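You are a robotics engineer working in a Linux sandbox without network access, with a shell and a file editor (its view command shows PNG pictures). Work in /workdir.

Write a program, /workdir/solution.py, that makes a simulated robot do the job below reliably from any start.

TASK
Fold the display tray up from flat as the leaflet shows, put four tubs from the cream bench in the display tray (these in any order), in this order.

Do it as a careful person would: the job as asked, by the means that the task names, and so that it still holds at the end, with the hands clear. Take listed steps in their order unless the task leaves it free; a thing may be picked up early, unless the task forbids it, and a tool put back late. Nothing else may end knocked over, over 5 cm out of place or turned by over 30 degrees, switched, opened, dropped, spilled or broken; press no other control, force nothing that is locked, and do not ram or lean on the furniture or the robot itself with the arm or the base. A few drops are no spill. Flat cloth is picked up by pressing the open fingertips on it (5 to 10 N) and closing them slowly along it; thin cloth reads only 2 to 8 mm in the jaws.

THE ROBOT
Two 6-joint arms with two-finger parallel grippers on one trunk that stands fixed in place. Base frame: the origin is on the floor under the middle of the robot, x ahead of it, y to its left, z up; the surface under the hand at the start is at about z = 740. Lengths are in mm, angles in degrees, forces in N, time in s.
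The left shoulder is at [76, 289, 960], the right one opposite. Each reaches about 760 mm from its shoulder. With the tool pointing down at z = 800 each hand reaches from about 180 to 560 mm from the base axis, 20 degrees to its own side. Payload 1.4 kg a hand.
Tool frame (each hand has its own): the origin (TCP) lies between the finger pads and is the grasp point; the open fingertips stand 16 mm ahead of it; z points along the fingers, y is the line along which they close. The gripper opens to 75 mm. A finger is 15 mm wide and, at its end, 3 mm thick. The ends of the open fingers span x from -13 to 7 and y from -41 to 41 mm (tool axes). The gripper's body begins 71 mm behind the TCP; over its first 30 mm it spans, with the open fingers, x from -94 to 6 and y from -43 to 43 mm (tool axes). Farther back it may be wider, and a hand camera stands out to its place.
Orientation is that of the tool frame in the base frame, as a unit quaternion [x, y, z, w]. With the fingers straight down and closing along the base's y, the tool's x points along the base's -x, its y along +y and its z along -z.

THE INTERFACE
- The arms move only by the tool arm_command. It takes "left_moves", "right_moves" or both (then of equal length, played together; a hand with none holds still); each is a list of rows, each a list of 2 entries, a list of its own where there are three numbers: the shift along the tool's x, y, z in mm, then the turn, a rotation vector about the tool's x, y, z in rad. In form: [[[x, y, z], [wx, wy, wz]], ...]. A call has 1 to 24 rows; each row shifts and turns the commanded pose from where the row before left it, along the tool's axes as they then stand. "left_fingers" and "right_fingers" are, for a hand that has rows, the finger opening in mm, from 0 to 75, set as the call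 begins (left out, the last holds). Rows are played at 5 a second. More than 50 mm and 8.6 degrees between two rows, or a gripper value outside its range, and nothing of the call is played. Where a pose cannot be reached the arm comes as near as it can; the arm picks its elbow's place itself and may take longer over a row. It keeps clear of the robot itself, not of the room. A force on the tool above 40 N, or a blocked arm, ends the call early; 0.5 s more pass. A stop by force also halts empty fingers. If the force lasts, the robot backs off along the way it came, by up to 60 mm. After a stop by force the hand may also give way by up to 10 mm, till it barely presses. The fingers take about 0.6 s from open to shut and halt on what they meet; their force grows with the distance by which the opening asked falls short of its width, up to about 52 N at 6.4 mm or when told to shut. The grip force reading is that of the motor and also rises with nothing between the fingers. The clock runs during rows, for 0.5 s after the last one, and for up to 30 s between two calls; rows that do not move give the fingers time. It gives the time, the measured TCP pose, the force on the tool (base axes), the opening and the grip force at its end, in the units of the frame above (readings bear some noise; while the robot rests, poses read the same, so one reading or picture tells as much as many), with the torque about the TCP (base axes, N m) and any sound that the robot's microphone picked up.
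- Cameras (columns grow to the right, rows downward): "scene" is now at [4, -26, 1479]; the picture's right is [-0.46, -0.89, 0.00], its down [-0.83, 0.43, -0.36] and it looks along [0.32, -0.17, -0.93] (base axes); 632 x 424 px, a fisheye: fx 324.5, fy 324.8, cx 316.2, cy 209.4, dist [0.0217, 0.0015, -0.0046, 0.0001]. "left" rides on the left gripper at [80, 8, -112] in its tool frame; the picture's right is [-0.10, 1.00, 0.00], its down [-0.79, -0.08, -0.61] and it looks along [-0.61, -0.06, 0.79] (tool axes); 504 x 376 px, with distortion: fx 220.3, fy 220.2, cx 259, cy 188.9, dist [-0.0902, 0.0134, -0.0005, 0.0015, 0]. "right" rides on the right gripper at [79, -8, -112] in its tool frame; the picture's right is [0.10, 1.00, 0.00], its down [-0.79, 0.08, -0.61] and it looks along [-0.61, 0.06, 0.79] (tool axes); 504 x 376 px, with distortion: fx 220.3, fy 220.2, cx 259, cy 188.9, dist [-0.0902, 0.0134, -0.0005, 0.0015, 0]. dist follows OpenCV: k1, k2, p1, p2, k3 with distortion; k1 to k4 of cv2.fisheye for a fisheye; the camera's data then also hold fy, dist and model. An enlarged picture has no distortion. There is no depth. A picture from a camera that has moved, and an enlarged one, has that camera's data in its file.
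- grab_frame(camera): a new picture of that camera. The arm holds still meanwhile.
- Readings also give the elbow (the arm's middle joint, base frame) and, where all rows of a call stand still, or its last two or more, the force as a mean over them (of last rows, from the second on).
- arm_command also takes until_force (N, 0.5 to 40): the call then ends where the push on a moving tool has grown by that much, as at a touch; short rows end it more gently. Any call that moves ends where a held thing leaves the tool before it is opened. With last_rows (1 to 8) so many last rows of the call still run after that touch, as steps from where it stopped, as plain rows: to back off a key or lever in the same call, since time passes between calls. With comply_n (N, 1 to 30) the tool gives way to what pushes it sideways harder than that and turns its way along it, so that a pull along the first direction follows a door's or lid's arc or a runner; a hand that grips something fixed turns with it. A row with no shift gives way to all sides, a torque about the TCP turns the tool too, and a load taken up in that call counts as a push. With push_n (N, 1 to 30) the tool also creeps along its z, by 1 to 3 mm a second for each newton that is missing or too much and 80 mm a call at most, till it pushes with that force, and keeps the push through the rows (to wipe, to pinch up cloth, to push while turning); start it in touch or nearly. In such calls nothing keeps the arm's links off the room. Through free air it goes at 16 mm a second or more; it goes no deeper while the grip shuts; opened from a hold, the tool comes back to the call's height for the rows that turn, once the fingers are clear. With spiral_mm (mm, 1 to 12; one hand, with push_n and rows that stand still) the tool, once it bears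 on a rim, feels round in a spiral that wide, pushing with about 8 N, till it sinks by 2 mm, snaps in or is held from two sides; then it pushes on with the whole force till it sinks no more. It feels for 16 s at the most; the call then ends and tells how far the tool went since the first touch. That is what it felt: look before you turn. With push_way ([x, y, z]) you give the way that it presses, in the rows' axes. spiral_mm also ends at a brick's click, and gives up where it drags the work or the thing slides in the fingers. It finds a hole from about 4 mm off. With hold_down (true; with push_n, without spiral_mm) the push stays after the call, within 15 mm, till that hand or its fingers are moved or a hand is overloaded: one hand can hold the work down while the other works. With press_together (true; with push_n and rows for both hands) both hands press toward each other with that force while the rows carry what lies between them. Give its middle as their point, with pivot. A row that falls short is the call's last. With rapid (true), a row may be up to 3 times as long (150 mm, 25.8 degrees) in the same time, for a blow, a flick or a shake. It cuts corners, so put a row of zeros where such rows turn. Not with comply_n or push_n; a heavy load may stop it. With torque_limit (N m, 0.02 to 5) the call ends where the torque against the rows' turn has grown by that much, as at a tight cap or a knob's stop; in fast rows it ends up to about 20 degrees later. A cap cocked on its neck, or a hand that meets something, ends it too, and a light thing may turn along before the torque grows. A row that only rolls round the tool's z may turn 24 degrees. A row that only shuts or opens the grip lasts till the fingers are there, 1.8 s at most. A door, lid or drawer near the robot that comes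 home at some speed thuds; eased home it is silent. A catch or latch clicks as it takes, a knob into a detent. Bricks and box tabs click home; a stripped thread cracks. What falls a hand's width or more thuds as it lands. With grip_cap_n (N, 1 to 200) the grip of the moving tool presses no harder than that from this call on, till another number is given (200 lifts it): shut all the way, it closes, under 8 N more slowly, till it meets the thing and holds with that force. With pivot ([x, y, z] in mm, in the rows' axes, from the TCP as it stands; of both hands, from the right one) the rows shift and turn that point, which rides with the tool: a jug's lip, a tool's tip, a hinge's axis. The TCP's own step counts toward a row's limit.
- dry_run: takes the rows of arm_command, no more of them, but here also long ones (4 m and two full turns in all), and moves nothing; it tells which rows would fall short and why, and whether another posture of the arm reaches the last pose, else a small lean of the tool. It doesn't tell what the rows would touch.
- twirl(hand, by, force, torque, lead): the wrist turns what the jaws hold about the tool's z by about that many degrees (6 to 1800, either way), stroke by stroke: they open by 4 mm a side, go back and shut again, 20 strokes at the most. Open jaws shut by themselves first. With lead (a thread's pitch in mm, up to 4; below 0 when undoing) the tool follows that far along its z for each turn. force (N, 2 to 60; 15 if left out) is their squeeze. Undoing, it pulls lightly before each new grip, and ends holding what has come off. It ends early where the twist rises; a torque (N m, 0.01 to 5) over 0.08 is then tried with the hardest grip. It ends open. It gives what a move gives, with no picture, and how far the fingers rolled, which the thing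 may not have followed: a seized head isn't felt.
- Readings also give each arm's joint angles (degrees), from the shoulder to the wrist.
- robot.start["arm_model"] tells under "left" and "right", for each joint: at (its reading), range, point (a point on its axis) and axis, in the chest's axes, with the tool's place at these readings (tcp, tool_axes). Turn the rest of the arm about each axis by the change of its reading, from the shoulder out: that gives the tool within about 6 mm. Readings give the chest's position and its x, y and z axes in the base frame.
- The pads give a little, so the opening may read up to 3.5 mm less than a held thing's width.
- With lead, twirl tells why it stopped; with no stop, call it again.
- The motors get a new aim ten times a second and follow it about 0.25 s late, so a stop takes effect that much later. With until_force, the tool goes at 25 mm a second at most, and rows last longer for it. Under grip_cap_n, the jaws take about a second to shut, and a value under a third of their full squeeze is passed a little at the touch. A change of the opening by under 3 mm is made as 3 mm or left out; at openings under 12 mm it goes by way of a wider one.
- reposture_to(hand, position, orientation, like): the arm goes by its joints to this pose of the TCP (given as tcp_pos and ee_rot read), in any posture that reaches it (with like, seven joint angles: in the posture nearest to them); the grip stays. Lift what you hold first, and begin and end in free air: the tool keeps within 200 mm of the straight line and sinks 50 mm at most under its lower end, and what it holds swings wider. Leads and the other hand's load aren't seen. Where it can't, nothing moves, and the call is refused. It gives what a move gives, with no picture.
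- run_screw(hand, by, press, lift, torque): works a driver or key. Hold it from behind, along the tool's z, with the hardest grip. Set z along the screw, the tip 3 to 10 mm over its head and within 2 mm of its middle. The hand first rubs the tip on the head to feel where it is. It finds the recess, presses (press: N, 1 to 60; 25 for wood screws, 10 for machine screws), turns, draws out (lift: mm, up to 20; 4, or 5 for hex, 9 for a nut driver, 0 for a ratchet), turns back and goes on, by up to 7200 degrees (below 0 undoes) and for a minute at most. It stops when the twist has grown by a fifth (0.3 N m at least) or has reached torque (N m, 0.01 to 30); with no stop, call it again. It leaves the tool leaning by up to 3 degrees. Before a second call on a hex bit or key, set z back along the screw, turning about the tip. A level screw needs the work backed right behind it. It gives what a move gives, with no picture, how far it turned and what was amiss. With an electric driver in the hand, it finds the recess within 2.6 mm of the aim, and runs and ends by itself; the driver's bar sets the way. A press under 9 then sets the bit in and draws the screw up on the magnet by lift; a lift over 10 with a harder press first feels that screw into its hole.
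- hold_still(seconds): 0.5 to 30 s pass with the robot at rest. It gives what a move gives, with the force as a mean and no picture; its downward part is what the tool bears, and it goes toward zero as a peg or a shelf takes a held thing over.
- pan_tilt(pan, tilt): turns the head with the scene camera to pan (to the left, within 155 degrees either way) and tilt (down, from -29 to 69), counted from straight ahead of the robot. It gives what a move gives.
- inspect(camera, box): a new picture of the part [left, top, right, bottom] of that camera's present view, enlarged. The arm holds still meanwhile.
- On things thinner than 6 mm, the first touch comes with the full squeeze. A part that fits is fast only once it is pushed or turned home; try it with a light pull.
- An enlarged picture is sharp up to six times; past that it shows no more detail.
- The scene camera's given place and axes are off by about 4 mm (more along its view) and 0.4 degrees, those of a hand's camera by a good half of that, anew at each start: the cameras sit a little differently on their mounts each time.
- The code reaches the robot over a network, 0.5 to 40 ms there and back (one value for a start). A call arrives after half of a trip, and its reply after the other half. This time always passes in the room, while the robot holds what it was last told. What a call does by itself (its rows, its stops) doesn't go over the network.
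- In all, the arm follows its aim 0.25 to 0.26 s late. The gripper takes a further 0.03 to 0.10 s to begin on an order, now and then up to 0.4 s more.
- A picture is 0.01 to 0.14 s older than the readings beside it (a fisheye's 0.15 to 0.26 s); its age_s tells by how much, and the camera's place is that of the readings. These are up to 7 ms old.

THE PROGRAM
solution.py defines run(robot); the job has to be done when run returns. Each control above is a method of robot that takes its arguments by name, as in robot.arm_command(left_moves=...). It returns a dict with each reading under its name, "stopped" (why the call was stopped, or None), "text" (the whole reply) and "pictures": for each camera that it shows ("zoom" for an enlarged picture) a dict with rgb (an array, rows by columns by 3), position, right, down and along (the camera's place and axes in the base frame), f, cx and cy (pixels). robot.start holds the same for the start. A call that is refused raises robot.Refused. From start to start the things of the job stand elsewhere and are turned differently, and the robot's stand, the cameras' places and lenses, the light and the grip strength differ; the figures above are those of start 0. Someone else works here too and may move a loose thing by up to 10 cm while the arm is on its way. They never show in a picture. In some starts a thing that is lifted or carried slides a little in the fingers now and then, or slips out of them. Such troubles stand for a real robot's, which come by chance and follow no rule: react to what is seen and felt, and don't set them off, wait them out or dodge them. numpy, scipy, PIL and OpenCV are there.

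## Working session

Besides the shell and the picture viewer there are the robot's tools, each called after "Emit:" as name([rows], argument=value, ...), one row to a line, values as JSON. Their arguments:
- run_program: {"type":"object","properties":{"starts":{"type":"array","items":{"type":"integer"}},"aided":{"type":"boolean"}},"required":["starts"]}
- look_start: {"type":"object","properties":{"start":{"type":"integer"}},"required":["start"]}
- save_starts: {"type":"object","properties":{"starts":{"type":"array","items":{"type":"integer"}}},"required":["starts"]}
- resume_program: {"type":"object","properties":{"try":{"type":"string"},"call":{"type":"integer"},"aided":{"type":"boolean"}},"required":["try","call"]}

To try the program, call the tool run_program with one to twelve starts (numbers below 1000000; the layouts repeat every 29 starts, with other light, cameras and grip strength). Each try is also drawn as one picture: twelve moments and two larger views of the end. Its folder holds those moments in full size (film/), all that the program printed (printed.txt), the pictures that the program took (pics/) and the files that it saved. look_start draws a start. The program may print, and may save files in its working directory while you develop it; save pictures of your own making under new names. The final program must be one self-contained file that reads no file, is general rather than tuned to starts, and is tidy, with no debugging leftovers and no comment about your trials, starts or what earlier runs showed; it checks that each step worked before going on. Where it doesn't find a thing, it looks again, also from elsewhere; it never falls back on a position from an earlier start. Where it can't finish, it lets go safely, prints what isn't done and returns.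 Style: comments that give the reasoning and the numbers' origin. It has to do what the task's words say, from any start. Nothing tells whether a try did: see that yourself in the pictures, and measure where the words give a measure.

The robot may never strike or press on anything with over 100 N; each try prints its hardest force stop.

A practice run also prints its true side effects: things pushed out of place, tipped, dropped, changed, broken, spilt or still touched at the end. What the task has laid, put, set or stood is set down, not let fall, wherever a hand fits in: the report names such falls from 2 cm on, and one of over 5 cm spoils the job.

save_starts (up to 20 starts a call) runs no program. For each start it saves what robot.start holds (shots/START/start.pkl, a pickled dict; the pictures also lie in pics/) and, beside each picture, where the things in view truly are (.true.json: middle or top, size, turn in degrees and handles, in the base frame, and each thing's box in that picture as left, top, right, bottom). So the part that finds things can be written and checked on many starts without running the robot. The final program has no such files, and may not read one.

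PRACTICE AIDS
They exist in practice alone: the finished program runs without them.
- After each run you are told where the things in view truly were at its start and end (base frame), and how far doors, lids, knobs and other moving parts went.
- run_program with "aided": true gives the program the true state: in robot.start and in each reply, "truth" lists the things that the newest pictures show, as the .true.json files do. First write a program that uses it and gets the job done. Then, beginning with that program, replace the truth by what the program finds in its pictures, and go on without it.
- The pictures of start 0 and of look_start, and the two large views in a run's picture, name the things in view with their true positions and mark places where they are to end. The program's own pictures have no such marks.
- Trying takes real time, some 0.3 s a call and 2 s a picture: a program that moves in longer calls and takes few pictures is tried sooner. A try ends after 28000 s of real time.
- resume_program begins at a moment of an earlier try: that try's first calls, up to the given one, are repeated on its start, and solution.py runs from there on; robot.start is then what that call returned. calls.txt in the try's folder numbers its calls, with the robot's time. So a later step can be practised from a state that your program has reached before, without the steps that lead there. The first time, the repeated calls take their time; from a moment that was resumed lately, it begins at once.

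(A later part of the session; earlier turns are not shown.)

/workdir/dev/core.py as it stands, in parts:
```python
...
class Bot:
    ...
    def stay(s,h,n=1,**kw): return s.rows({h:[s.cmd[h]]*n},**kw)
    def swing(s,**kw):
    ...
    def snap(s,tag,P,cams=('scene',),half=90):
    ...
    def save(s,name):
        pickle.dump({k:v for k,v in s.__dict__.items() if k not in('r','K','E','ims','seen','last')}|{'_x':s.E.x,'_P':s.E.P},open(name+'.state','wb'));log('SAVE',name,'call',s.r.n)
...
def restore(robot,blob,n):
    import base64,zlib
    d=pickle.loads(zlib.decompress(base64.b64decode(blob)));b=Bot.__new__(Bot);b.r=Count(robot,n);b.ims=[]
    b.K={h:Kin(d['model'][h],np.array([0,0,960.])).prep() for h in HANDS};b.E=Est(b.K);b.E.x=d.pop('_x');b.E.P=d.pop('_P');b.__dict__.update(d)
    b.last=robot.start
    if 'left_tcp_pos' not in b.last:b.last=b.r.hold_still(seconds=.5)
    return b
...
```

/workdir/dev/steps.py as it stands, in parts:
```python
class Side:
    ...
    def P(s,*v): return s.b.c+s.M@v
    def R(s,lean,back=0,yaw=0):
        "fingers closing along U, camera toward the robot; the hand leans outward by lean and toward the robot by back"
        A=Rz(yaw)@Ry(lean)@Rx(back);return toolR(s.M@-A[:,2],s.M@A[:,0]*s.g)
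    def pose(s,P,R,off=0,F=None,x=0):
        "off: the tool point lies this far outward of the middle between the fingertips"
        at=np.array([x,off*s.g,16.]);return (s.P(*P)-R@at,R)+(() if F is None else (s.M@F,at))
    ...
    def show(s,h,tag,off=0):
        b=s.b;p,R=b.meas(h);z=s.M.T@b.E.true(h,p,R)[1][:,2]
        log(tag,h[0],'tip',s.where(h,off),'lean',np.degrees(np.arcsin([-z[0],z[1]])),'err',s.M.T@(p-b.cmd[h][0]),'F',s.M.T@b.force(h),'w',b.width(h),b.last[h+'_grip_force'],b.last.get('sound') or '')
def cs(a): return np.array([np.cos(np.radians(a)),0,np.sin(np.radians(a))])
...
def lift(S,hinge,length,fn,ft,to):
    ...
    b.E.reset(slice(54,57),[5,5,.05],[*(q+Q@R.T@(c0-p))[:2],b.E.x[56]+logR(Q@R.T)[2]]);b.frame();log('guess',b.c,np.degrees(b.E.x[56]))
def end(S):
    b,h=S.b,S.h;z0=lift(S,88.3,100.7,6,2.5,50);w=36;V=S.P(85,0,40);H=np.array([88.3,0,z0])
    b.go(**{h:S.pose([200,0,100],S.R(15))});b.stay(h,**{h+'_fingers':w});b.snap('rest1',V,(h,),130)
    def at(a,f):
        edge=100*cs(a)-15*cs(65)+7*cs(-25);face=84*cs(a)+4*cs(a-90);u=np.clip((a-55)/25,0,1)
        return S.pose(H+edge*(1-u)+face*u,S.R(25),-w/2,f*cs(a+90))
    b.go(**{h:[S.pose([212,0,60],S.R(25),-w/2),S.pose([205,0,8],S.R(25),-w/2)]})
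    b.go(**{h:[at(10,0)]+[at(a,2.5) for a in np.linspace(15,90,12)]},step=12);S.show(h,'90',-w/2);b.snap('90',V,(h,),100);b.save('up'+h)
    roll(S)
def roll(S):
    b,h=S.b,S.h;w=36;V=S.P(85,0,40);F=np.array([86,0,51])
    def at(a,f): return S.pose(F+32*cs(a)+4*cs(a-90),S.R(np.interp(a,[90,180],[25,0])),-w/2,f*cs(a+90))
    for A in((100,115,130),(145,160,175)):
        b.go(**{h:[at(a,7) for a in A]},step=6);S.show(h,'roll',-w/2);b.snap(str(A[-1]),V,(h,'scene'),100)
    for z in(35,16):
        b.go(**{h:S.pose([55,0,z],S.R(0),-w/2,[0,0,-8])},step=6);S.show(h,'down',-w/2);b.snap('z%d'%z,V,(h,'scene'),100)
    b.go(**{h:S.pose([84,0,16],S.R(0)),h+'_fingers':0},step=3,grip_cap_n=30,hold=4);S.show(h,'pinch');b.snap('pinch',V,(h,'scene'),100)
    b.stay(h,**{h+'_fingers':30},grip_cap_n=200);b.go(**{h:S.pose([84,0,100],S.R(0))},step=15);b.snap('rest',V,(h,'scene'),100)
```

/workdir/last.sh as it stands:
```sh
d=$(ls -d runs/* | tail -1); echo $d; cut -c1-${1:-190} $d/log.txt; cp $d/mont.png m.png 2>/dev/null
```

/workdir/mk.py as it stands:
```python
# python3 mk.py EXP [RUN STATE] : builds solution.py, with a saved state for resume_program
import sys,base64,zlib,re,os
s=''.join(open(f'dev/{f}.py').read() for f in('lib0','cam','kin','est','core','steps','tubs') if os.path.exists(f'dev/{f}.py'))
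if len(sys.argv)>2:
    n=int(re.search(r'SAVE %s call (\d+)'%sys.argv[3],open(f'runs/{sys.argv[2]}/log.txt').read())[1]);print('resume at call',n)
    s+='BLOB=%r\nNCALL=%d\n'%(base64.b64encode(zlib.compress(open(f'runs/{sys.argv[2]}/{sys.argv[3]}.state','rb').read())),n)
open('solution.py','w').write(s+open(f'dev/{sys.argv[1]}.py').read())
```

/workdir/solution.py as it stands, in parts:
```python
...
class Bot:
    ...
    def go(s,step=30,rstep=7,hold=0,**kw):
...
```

```bash
cd /workdir && sh last.sh 330
```

```text
runs/035_start3
hold l tip [-12.7  -7.4   1.3] lean [-24.3  -0.4] err [23.1 -3.9 27. ] F [-1.2 -0.4 25.6] w 0.0 0.1 
look right (105, 175) [434.   -5.3] 89.2 [75 87 85 75 80 80  0  0  0  0  0  0]
SAVE held call 190
down r tip [194.2  -2.1   0.8] lean [ 5.2 -0.3] err [ 2.1 -2.1  3.3] F [ 1.3 -2.4 12.5] w 60.1 0.0 
push r tip [188.6  -2.4   1.1] lean [ 4.5 -0.4] err [29.3 -4.  -0.9] F [11.9 -2.3 12.1] w 60.9 4.5 
up r tip [149.6  -2.3  78. ] lean [ 5.7 -0.2] err [13.9 -3.2 -0.2] F [ 4.9 -5.   0.2] w 60.3 0.9 
SNAP up ([432.0, -3.0, 741.0], -90.0, 0) {'right inner wall': 10.2, 'right wall top': 11.4, 'right outer wall': 39.0, 'right front ear': 78.0, 'right back ear': 81.6, 'front wall': 70.4, 'left front ear': 76.2, 'back wall': 74.8, 'left back ear': 79.5}
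SNAP rest1 ([432.0, -3.0, 741.0], -90.0, 0) {'front wall': 70.4, 'left front ear': 76.2, 'back wall': 74.8, 'left back ear': 79.5, 'right back ear': 81.6, 'right front ear': 78.0}
!! stopped in row 4 (right hand): the force on the tool passed its limit at 40 N (the readings are from after the stop); the commanded pose is now the measured one []
```

View /workdir/m.png

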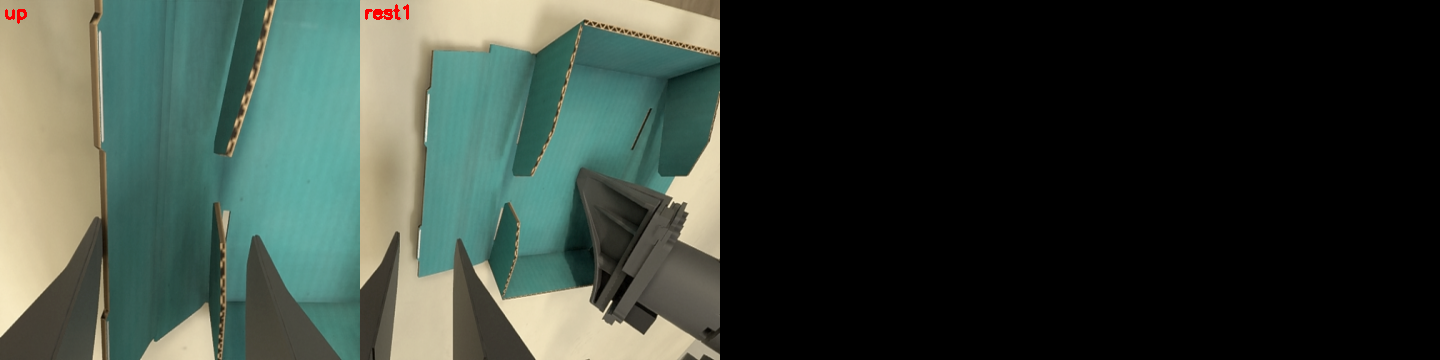

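```bash
cd /workdir && python3 - <<'E'
s=open('dev/steps.py').read()
s=s[:s.index('def end(')]
s+='''def end(S):
    b,h=S.b,S.h;z0=lift(S,88.3,100.7,6,2.5,55);V=S.P(85,0,40);H=np.array([88.3,0,z0]);R=S.R(25)
    b.go(**{h:S.pose([195,0,100],S.R(15))});b.stay(h,**{h+'_fingers':0})
    def at(a,f):
        edge=100*cs(a)-12*cs(65)+6*cs(-25);face=84*cs(a)+4*cs(a-90);u=np.clip((a-55)/25,0,1)
        return S.pose(H+edge*(1-u)+face*u,R,0,f*cs(a+90))
    b.go(**{h:[S.pose([212,0,60],R),S.pose([208,0,20],R)]});b.go(**{h:[S.pose([202,0,z0+5],R),at(10,0)]},step=8)
    b.go(**{h:[at(a,2.5) for a in np.linspace(15,90,12)]},step=12);S.show(h,'90');b.snap('90',V,(h,'scene'),100);b.save('up'+h)
    roll(S)
def roll(S):
    b,h=S.b,S.h;w=44;V=S.P(85,0,40);F=np.array([86,0,51])
    def at(a,f): return S.pose(F+32*cs(a)+4*cs(a-90),S.R(np.interp(a,[90,180],[25,0])),-w/2,f*cs(a+90))
    for A in((125,135),(145,160,175)):
        b.go(**{h:[at(a,7) for a in A],h+'_fingers':w},step=6);S.show(h,'roll',-w/2);b.snap(str(A[-1]),V,(h,'scene'),100)
    for z in(35,16):
        b.go(**{h:S.pose([55,0,z],S.R(0),-w/2,[0,0,-8])},step=6);S.show(h,'down',-w/2);b.snap('z%d'%z,V,(h,'scene'),100)
    b.go(**{h:S.pose([84,0,16],S.R(0)),h+'_fingers':0},step=3,grip_cap_n=30,hold=4);S.show(h,'pinch');b.snap('pinch',V,(h,'scene'),100)
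    b.stay(h,**{h+'_fingers':30},grip_cap_n=200);b.go(**{h:S.pose([84,0,100],S.R(0))},step=15);b.snap('rest',V,(h,'scene'),100)
'''
open('dev/steps.py','w').write(s)
E
cat > dev/e14.py <<'E'
def run(robot):
    b=restore(robot,BLOB,NCALL)
    S=Side(b,'right');end(S);b.save('end1')
E
python3 mk.py e14 035_start3 held
```

```text
resume at call 190
```

Emit:
resume_program(try="035_start3", call=190, aided=true)

```text
start 3: the program crashed; ended at 316 s after 23 calls; force stops 1, the hardest at 46 N; side effects: tub tray is still touched; tub tray right inner is still touched; picture: runs/036_start3/film.png
truly, at the start (base frame, mm): display tray middle [435.0, -38.0, 741.0], turned 167.0 degrees; tub middle [502.0, 242.0, 780.0], turned -120.0 degrees; display tray inside top [434.0, -42.0, 743.0], turned 167.0 degrees; tub middle [570.0, -294.0, 780.0], turned -97.0 degrees; tub middle [582.0, 367.0, 780.0], turned -109.0 degrees; tub middle [374.0, -246.0, 780.0], turned -115.0 degrees; display tray back wall middle [411.0, -141.0, 741.0], turned to 0.0 degrees (shut 90.0, open 0.0); display tray right back ear middle [293.0, -112.0, 741.0], turned to -0.0 degrees (shut 90.0, open 0.0); display tray right outer wall middle [325.0, -12.0, 741.0], turned to 0.0 degrees (shut 90.0, open 0.0); display tray right wall top middle [299.0, -6.0, 741.0], turned to 0.0 degrees (shut 90.0, open 0.0); display tray left back ear middle [529.0, -168.0, 741.0], turned to 0.0 degrees (shut 90.0, open 0.0); display tray right inner wall middle [273.0, 0.0, 741.0], turned to 0.0 degrees (shut 90.0, open 0.0); display tray left outer wall middle [544.0, -64.0, 741.0], turned to 0.0 degrees (shut 90.0, open 0.0); display tray left wall top middle [571.0,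 -70.0, 741.0], turned to 0.0 degrees (shut 90.0, open 0.0); display tray front wall middle [459.0, 65.0, 741.0], turned to 0.0 degrees (shut 90.0, open 0.0); display tray left inner wall middle [597.0, -77.0, 741.0], turned to 0.0 degrees (shut 90.0, open 0.0)
truly, at the end (base frame, mm): display tray middle [432.0, -3.0, 741.0], turned -90.0 degrees; tub middle [403.0, -435.0, 780.0], turned -147.0 degrees; display tray inside top [436.0, -3.0, 743.0], turned -90.0 degrees; tub middle [392.0, 433.0, 780.0], turned -79.0 degrees; tub middle [485.0, 442.0, 780.0], turned -98.0 degrees; display tray right wall top middle [431.0, -83.0, 790.0], turned to 65.6 degrees (shut 90.0, open 0.0); display tray right inner wall middle [431.0, -56.0, 793.0], turned to 13.2 degrees (shut 90.0, open 0.0); display tray right outer wall middle [431.0, -89.0, 766.0], turned to 96.3 degrees (shut 90.0, open 0.0); display tray right back ear middle [489.0, -66.0, 770.0], turned to 127.1 degrees (shut 90.0, open 0.0); display tray right front ear middle [373.0, -65.0, 770.0], turned to 127.3 degrees (shut 90.0, open 0.0); display tray front wall middle [345.0, -2.0, 765.0], turned to 77.9 degrees (shut 90.0, open 0.0); display tray left front ear middle [381.0, 91.0, 771.0], turned to 76.2 degrees (shut 90.0, open 0.0); display tray back wall middle [518.0, -4.0, 765.0], turned to 78.0 degrees (shut 90.0, open 0.0); display tray left back ear middle [484.0, 88.0, 771.0], turned to 79.5 degrees (shut 90.0, open 0.0); display tray left outer wall middle [433.0, 109.0, 742.0], turned to 0.0 degrees (shut 90.0, open 0.0); display tray left wall top middle [433.0, 137.0, 742.0], turned to -0.0 degrees (shut 90.0, open 0.0)
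truly, parts that move: display tray back wall turns from 90 (shut) to 0 (open) degrees: 0 at the start, 0 to 78 on the way, 78 at the end; display tray right back ear turns from 90 (shut) to 0 (open) degrees: -0 at the start, -0 to 127.1 on the way, 127.1 at the end; display tray right outer wall turns from 90 (shut) to 0 (open) degrees: 0 at the start, 0 to 97.8 on the way, 96.3 at the end; display tray right wall top turns from 90 (shut) to 0 (open) degrees: 0 at the start, -0.1 to 65.6 on the way, 65.6 at the end; display tray left back ear turns from 90 (shut) to 0 (open) degrees: 0 at the start, 0 to 79.5 on the way, 79.5 at the end; display tray right inner wall turns from 90 (shut) to 0 (open) degrees: 0 at the start, 0 to 14.7 on the way, 13.2 at the end; display tray left outer wall turns from 90 (shut) to 0 (open) degrees: 0 at the start, 0 to 0 on the way, 0 at the end; display tray left wall top turns from 90 (shut) to 0 (open) degrees: 0 at the start, 0 to 0 on the way, -0 at the end
Traceback (most recent call last):
  File "solution.py", line 555, in run
    S=Side(b,'right');end(S);b.save('end1')
                      ~~~^^^
  File "solution.py", line 459, in end
    roll(S)
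    ~~~~^^^
  File "solution.py", line 466, in roll
    b.go(**{h:S.pose([55,0,z],S.R(0),-w/2,[0,0,-8])},step=6);S.show(h,'down',-w/2);b.snap('z%d'%z,V,(h,'scene'),100)
    ~~~~^^^^^^^^^^^^^^^^^^^^^^^^^^^^^^^^^^^^^^^^^^^^^^^^^^^^
  File "solution.py", line 282, in go
    return s.rows(paths,**kw)
           ~~~~~~^^^^^^^^^^^^
  File "solution.py", line 258, in rows
    raise RuntimeError('stopped')
RuntimeError: stopped
```

```bash
cd /workdir && sh last.sh 330
```

```text
runs/036_start3
down r tip [194.3  -1.6   1. ] lean [ 5.2 -0.3] err [ 2.2 -1.7  3.5] F [ 1.4 -2.9 12.8] w 60.1 0.2 
push r tip [187.9  -2.1   1.5] lean [ 4.7 -0.3] err [28.7 -3.7 -0.5] F [10.  -1.5 11.2] w 60.9 3.9 
up r tip [143.2  -2.4  82.5] lean [ 5.8 -0.3] err [14.4 -3.4 -0.7] F [ 6.5 -4.7  1.6] w 60.5 1.6 
SNAP up ([432.0, -3.0, 741.0], -90.0, 0) {'right inner wall': 10.1, 'right wall top': 11.4, 'right outer wall': 43.7, 'front wall': 70.4, 'right front ear': 78.0, 'right back ear': 81.6, 'left front ear': 76.2, 'back wall': 74.8, 'left back ear': 79.5}
90 r tip [91.2 -1.2 87.3] lean [25.7 -0.3] err [ 4.9 -1.1 -0.4] F [ 3.5 -5.   0.4] w 0.0 39.7 
SNAP 90 ([432.0, -3.0, 741.0], -90.0, 0) {'right inner wall': 6.3, 'right wall top': 7.4, 'right outer wall': 82.7, 'right back ear': 87.3, 'right front ear': 86.6, 'front wall': 68.2, 'left front ear': 76.2, 'back wall': 73.5, 'left back ear': 79.5}
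SAVE upright call 203
roll r tip [54.3 -0.6 81.7] lean [16. -0.] err [-2.4 -0.9  5.4] F [ 2.8 -4.3  5.2] w 44.2 0.6 
SNAP 135 ([432.0, -3.0, 741.0], -90.0, 0) {'right inner wall': 12.9, 'right wall top': 25.6, 'right outer wall': 97.3, 'right back ear': 117.6, 'right front ear': 108.9, 'front wall': 67.7, 'left front ear': 76.2, 'back wall': 71.9, 'left back ear': 79.5}
roll r tip [45.1 -1.2 61.7] lean [ 4.6 -0.3] err [-10.7  -1.1   8.8] F [ 1.4 -2.1 12.1] w 44.4 1.6 
SNAP 175 ([432.0, -3.0, 741.0], -90.0, 0) {'right inner wall': 13.0, 'right wall top': 57.1, 'right outer wall': 97.7, 'right back ear': 123.5, 'right front ear': 123.7, 'front wall': 73.9, 'left front ear': 76.2, 'back wall': 74.0, 'left back ear': 79.5}
down r tip [45.7 -4.9 49. ] lean [ 3.5 -1.8] err [-12.6  -4.1  19.6] F [ 3.4 -1.1 33.4] w 44.0 0.0 
SNAP z35 ([432.0, -3.0, 741.0], -90.0, 0) {'right wall top': 62.3, 'right inner wall': 14.7, 'right outer wall': 97.1, 'right back ear': 126.6, 'right front ear': 126.8, 'front wall': 77.0, 'left front ear': 76.2, 'back wall': 77.1, 'left back ear': 79.5}
!! stopped in row 3 (right hand): the force on the tool passed its limit at 46 N (the readings are from after the stop); the commanded pose is now the measured one []
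```

View /workdir/m.png

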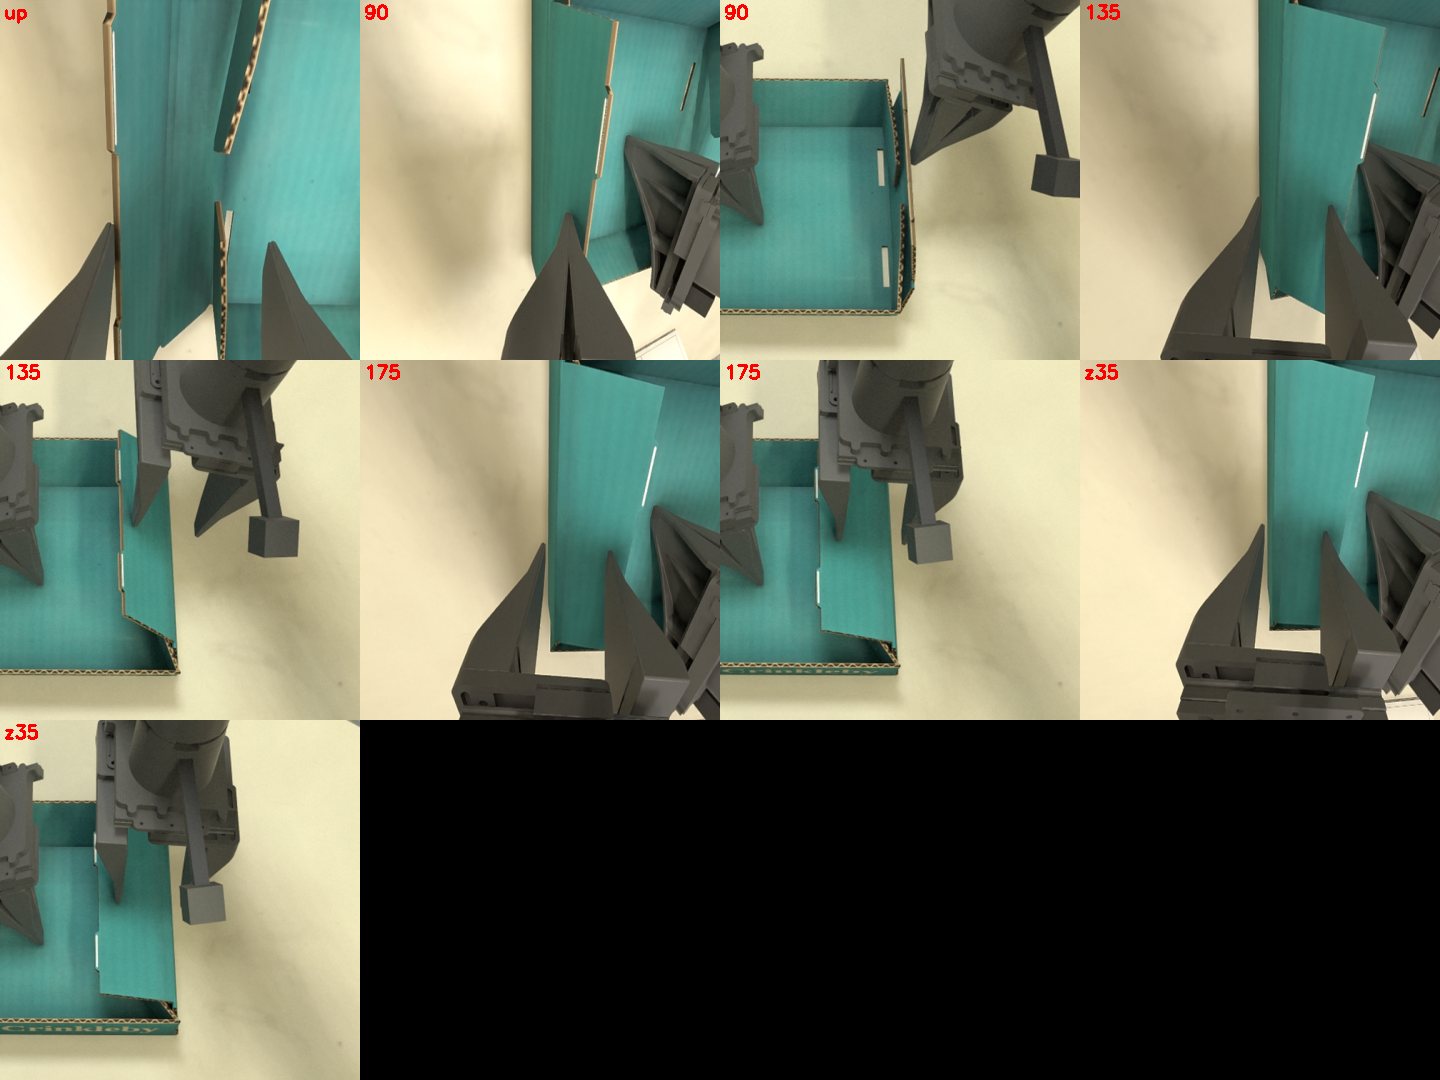

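```bash
cd /workdir
cat > dev/e15.py <<'E'
def run(robot):
    b=restore(robot,BLOB,NCALL)
    S=Side(b,'right');h=S.o
    b.swing(**{h:S.pose([-15,-44,90],S.R(-35)),h+'_fingers':0});b.swing(right=S.pose([60,0,130],S.R(25)))
    for L in(35,40,45,50):
        R=S.R(-L);b.go(**{h:[S.pose([-15,-44,45],R)]});b.go(**{h:[S.pose([-15,-44,4],R,0,[0,0,-2]),S.pose([-15,-44,4],R,0,[0,0,-10])]},step=8);S.show(h,'L%d'%L);b.snap('L%d'%L,S.P(-60,0,40),('scene','right'),100)
        b.go(**{h:[S.pose([-15,-44,45],R)]},step=12)
E
python3 mk.py e15 034_start3 poseB
```

```text
resume at call 186
```

Emit:
resume_program(try="034_start3", call=186, aided=true)

```text
start 3: the program ran to its end; ended at 310 s after 22 calls; force stops 0; side effects: none; picture: runs/037_start3/film.png
truly, at the start (base frame, mm): display tray middle [435.0, -38.0, 741.0], turned 167.0 degrees; tub middle [502.0, 242.0, 780.0], turned -120.0 degrees; display tray inside top [434.0, -42.0, 743.0], turned 167.0 degrees; tub middle [570.0, -294.0, 780.0], turned -97.0 degrees; tub middle [582.0, 367.0, 780.0], turned -109.0 degrees; tub middle [374.0, -246.0, 780.0], turned -115.0 degrees; display tray back wall middle [411.0, -141.0, 741.0], turned to 0.0 degrees (shut 90.0, open 0.0); display tray right back ear middle [293.0, -112.0, 741.0], turned to -0.0 degrees (shut 90.0, open 0.0); display tray right outer wall middle [325.0, -12.0, 741.0], turned to 0.0 degrees (shut 90.0, open 0.0); display tray right wall top middle [299.0, -6.0, 741.0], turned to 0.0 degrees (shut 90.0, open 0.0); display tray left back ear middle [529.0, -168.0, 741.0], turned to 0.0 degrees (shut 90.0, open 0.0); display tray right inner wall middle [273.0, 0.0, 741.0], turned to 0.0 degrees (shut 90.0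, open 0.0); display tray left outer wall middle [544.0, -64.0, 741.0], turned to 0.0 degrees (shut 90.0, open 0.0); display tray left wall top middle [571.0, -70.0, 741.0], turned to 0.0 degrees (shut 90.0, open 0.0); display tray front wall middle [459.0, 65.0, 741.0], turned to 0.0 degrees (shut 90.0, open 0.0); display tray left inner wall middle [597.0, -77.0, 741.0], turned to 0.0 degrees (shut 90.0, open 0.0)
truly, at the end (base frame, mm): display tray middle [409.0, 8.0, 741.0], turned -89.0 degrees; display tray inside top [413.0, 8.0, 743.0], turned -89.0 degrees; tub middle [392.0, 433.0, 780.0], turned -79.0 degrees; tub middle [485.0, 442.0, 780.0], turned -98.0 degrees; display tray front wall middle [320.0, 6.0, 764.0], turned to 70.6 degrees (shut 90.0, open 0.0); display tray left front ear middle [352.0, 100.0, 775.0], turned to 76.6 degrees (shut 90.0, open 0.0); display tray right back ear middle [466.0, -81.0, 775.0], turned to 81.4 degrees (shut 90.0, open 0.0); display tray left outer wall middle [407.0, 120.0, 742.0], turned to 0.1 degrees (shut 90.0, open 0.0); display tray right front ear middle [356.0, -86.0, 775.0], turned to 77.9 degrees (shut 90.0, open 0.0); display tray back wall middle [499.0, 10.0, 764.0], turned to 70.5 degrees (shut 90.0, open 0.0); display tray left back ear middle [466.0, 111.0, 774.0], turned to 61.6 degrees (shut 90.0, open 0.0); display tray left wall top middle [407.0, 148.0, 742.0], turned to -0.0 degrees (shut 90.0, open 0.0); display tray right outer wall middle [412.0, -105.0, 742.0], turned to 0.3 degrees (shut 90.0, open 0.0); display tray right wall top middle [412.0, -132.0, 742.0], turned to -0.0 degrees (shut 90.0, open 0.0); display tray left inner wall middle [406.0, 175.0, 742.0], turned to -0.0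 degrees (shut 90.0, open 0.0); display tray right inner wall middle [413.0, -159.0, 742.0], turned to -0.0 degrees (shut 90.0, open 0.0)
truly, parts that move: display tray back wall turns from 90 (shut) to 0 (open) degrees: 0 at the start, 0 to 74.9 on the way, 70.5 at the end; display tray right back ear turns from 90 (shut) to 0 (open) degrees: -0 at the start, -0 to 81.6 on the way, 81.4 at the end; display tray right outer wall turns from 90 (shut) to 0 (open) degrees: 0 at the start, 0 to 0.3 on the way, 0.3 at the end; display tray right wall top turns from 90 (shut) to 0 (open) degrees: 0 at the start, 0 to 0 on the way, -0 at the end; display tray left back ear turns from 90 (shut) to 0 (open) degrees: 0 at the start, 0 to 79.5 on the way, 61.6 at the end; display tray right inner wall turns from 90 (shut) to 0 (open) degrees: 0 at the start, 0 to 0 on the way, -0 at the end; display tray left outer wall turns from 90 (shut) to 0 (open) degrees: 0 at the start, 0 to 0.1 on the way, 0.1 at the end; display tray left wall top turns from 90 (shut) to 0 (open) degrees: 0 at the start, 0 to 0 on the way, -0 at the end
```

```bash
cd /workdir && sh last.sh 330
```

```text
runs/037_start3
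L35 l tip [-17.7 -48.    3.2] lean [-33.5   0. ] err [10.2 -2.7 14.9] F [-1.4 -3.3 12.7] w 0.0 0.1 
SNAP L35 ([430.0, -4.0, 741.0], -90.0, 0) {'front wall': 76.7, 'left front ear': 76.8, 'left back ear': 73.2, 'right front ear': 78.0, 'right back ear': 81.6, 'back wall': 74.8}
L40 l tip [-17.8 -47.4   3.4] lean [-38.9   0.2] err [10.  -2.2 16.5] F [ 1.1  1.3 11.4] w 0.0 0.1 
SNAP L40 ([429.0, -3.0, 741.0], -89.0, 0) {'front wall': 77.6, 'left front ear': 81.9, 'right back ear': 81.6, 'right front ear': 78.0, 'left back ear': 64.1, 'back wall': 74.5}
L45 l tip [-18.2 -46.    3.3] lean [-43.5   0.5] err [ 9.3 -1.1 17.9] F [ 0.7 -0.2 12.7] w 0.0 0.1 
SNAP L45 ([419.0, -1.0, 741.0], -90.0, 0) {'front wall': 84.5, 'left front ear': 80.4, 'right back ear': 81.5, 'right front ear': 78.0, 'left back ear': 56.5, 'back wall': 72.9}
L50 l tip [-17.1 -45.9   3.3] lean [-48.9   0.7] err [ 9.6 -1.5 19.1] F [-0.3 -1.4  9.6] w 0.0 0.0 
SNAP L50 ([409.0, 5.0, 741.0], -89.0, 0) {'front wall': 88.7, 'left front ear': 84.2, 'right back ear': 81.4, 'back wall': 70.6, 'right front ear': 77.9, 'left back ear': 49.9}
```

View /workdir/m.png

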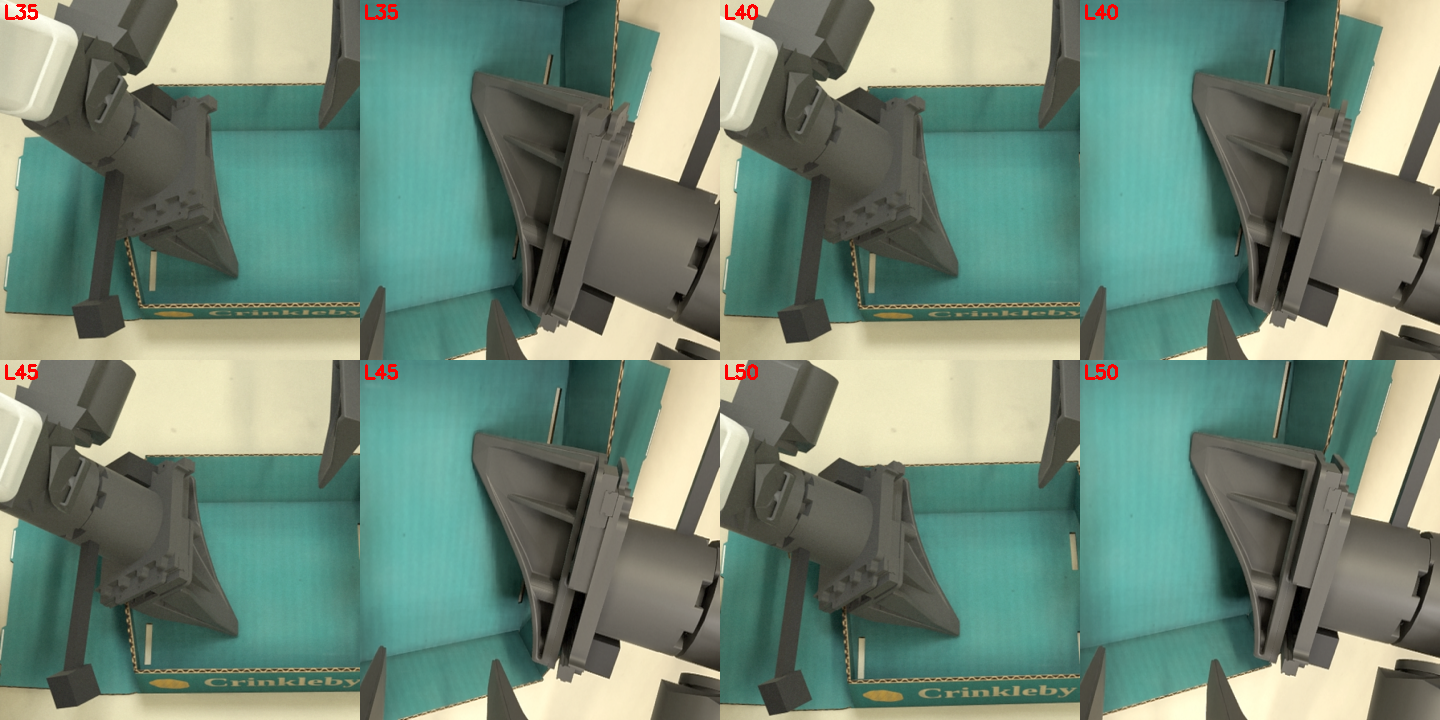

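```bash
cd /workdir && ls && wc -l dev/*.py && cat mk.py last.sh
```

```text
cal24.pkl
cal27.pkl
calfit.pkl
dev
dryD.pkl
geo.py
last.sh
m.png
m2.png
mk.py
mk.sh
pics
runs
shots
solution.py
start0
summ.py
t.py
   17 dev/cam.py
  165 dev/core.py
   21 dev/e1.py
    5 dev/e10.py
    5 dev/e11.py
   19 dev/e12.py
    9 dev/e13.py
    3 dev/e14.py
    7 dev/e15.py
   18 dev/e2.py
   21 dev/e3.py
   18 dev/e4.py
   22 dev/e5.py
   23 dev/e6.py
   19 dev/e7.py
   18 dev/e8.py
   23 dev/e9.py
  130 dev/est.py
   43 dev/flat.py
   55 dev/kin.py
    9 dev/lib0.py
   93 dev/lib1.py
   92 dev/steps.py
   82 dev/tubs.py
  917 total
# python3 mk.py EXP [RUN STATE] : builds solution.py, with a saved state for resume_program
import sys,base64,zlib,re,os
s=''.join(open(f'dev/{f}.py').read() for f in('lib0','cam','kin','est','core','steps','tubs') if os.path.exists(f'dev/{f}.py'))
if len(sys.argv)>2:
    n=int(re.search(r'SAVE %s call (\d+)'%sys.argv[3],open(f'runs/{sys.argv[2]}/log.txt').read())[1]);print('resume at call',n)
    s+='BLOB=%r\nNCALL=%d\n'%(base64.b64encode(zlib.compress(open(f'runs/{sys.argv[2]}/{sys.argv[3]}.state','rb').read())),n)
open('solution.py','w').write(s+open(f'dev/{sys.argv[1]}.py').read())
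d=$(ls -d runs/* | tail -1); echo $d; cut -c1-${1:-190} $d/log.txt; cp $d/mont.png m.png 2>/dev/null
```

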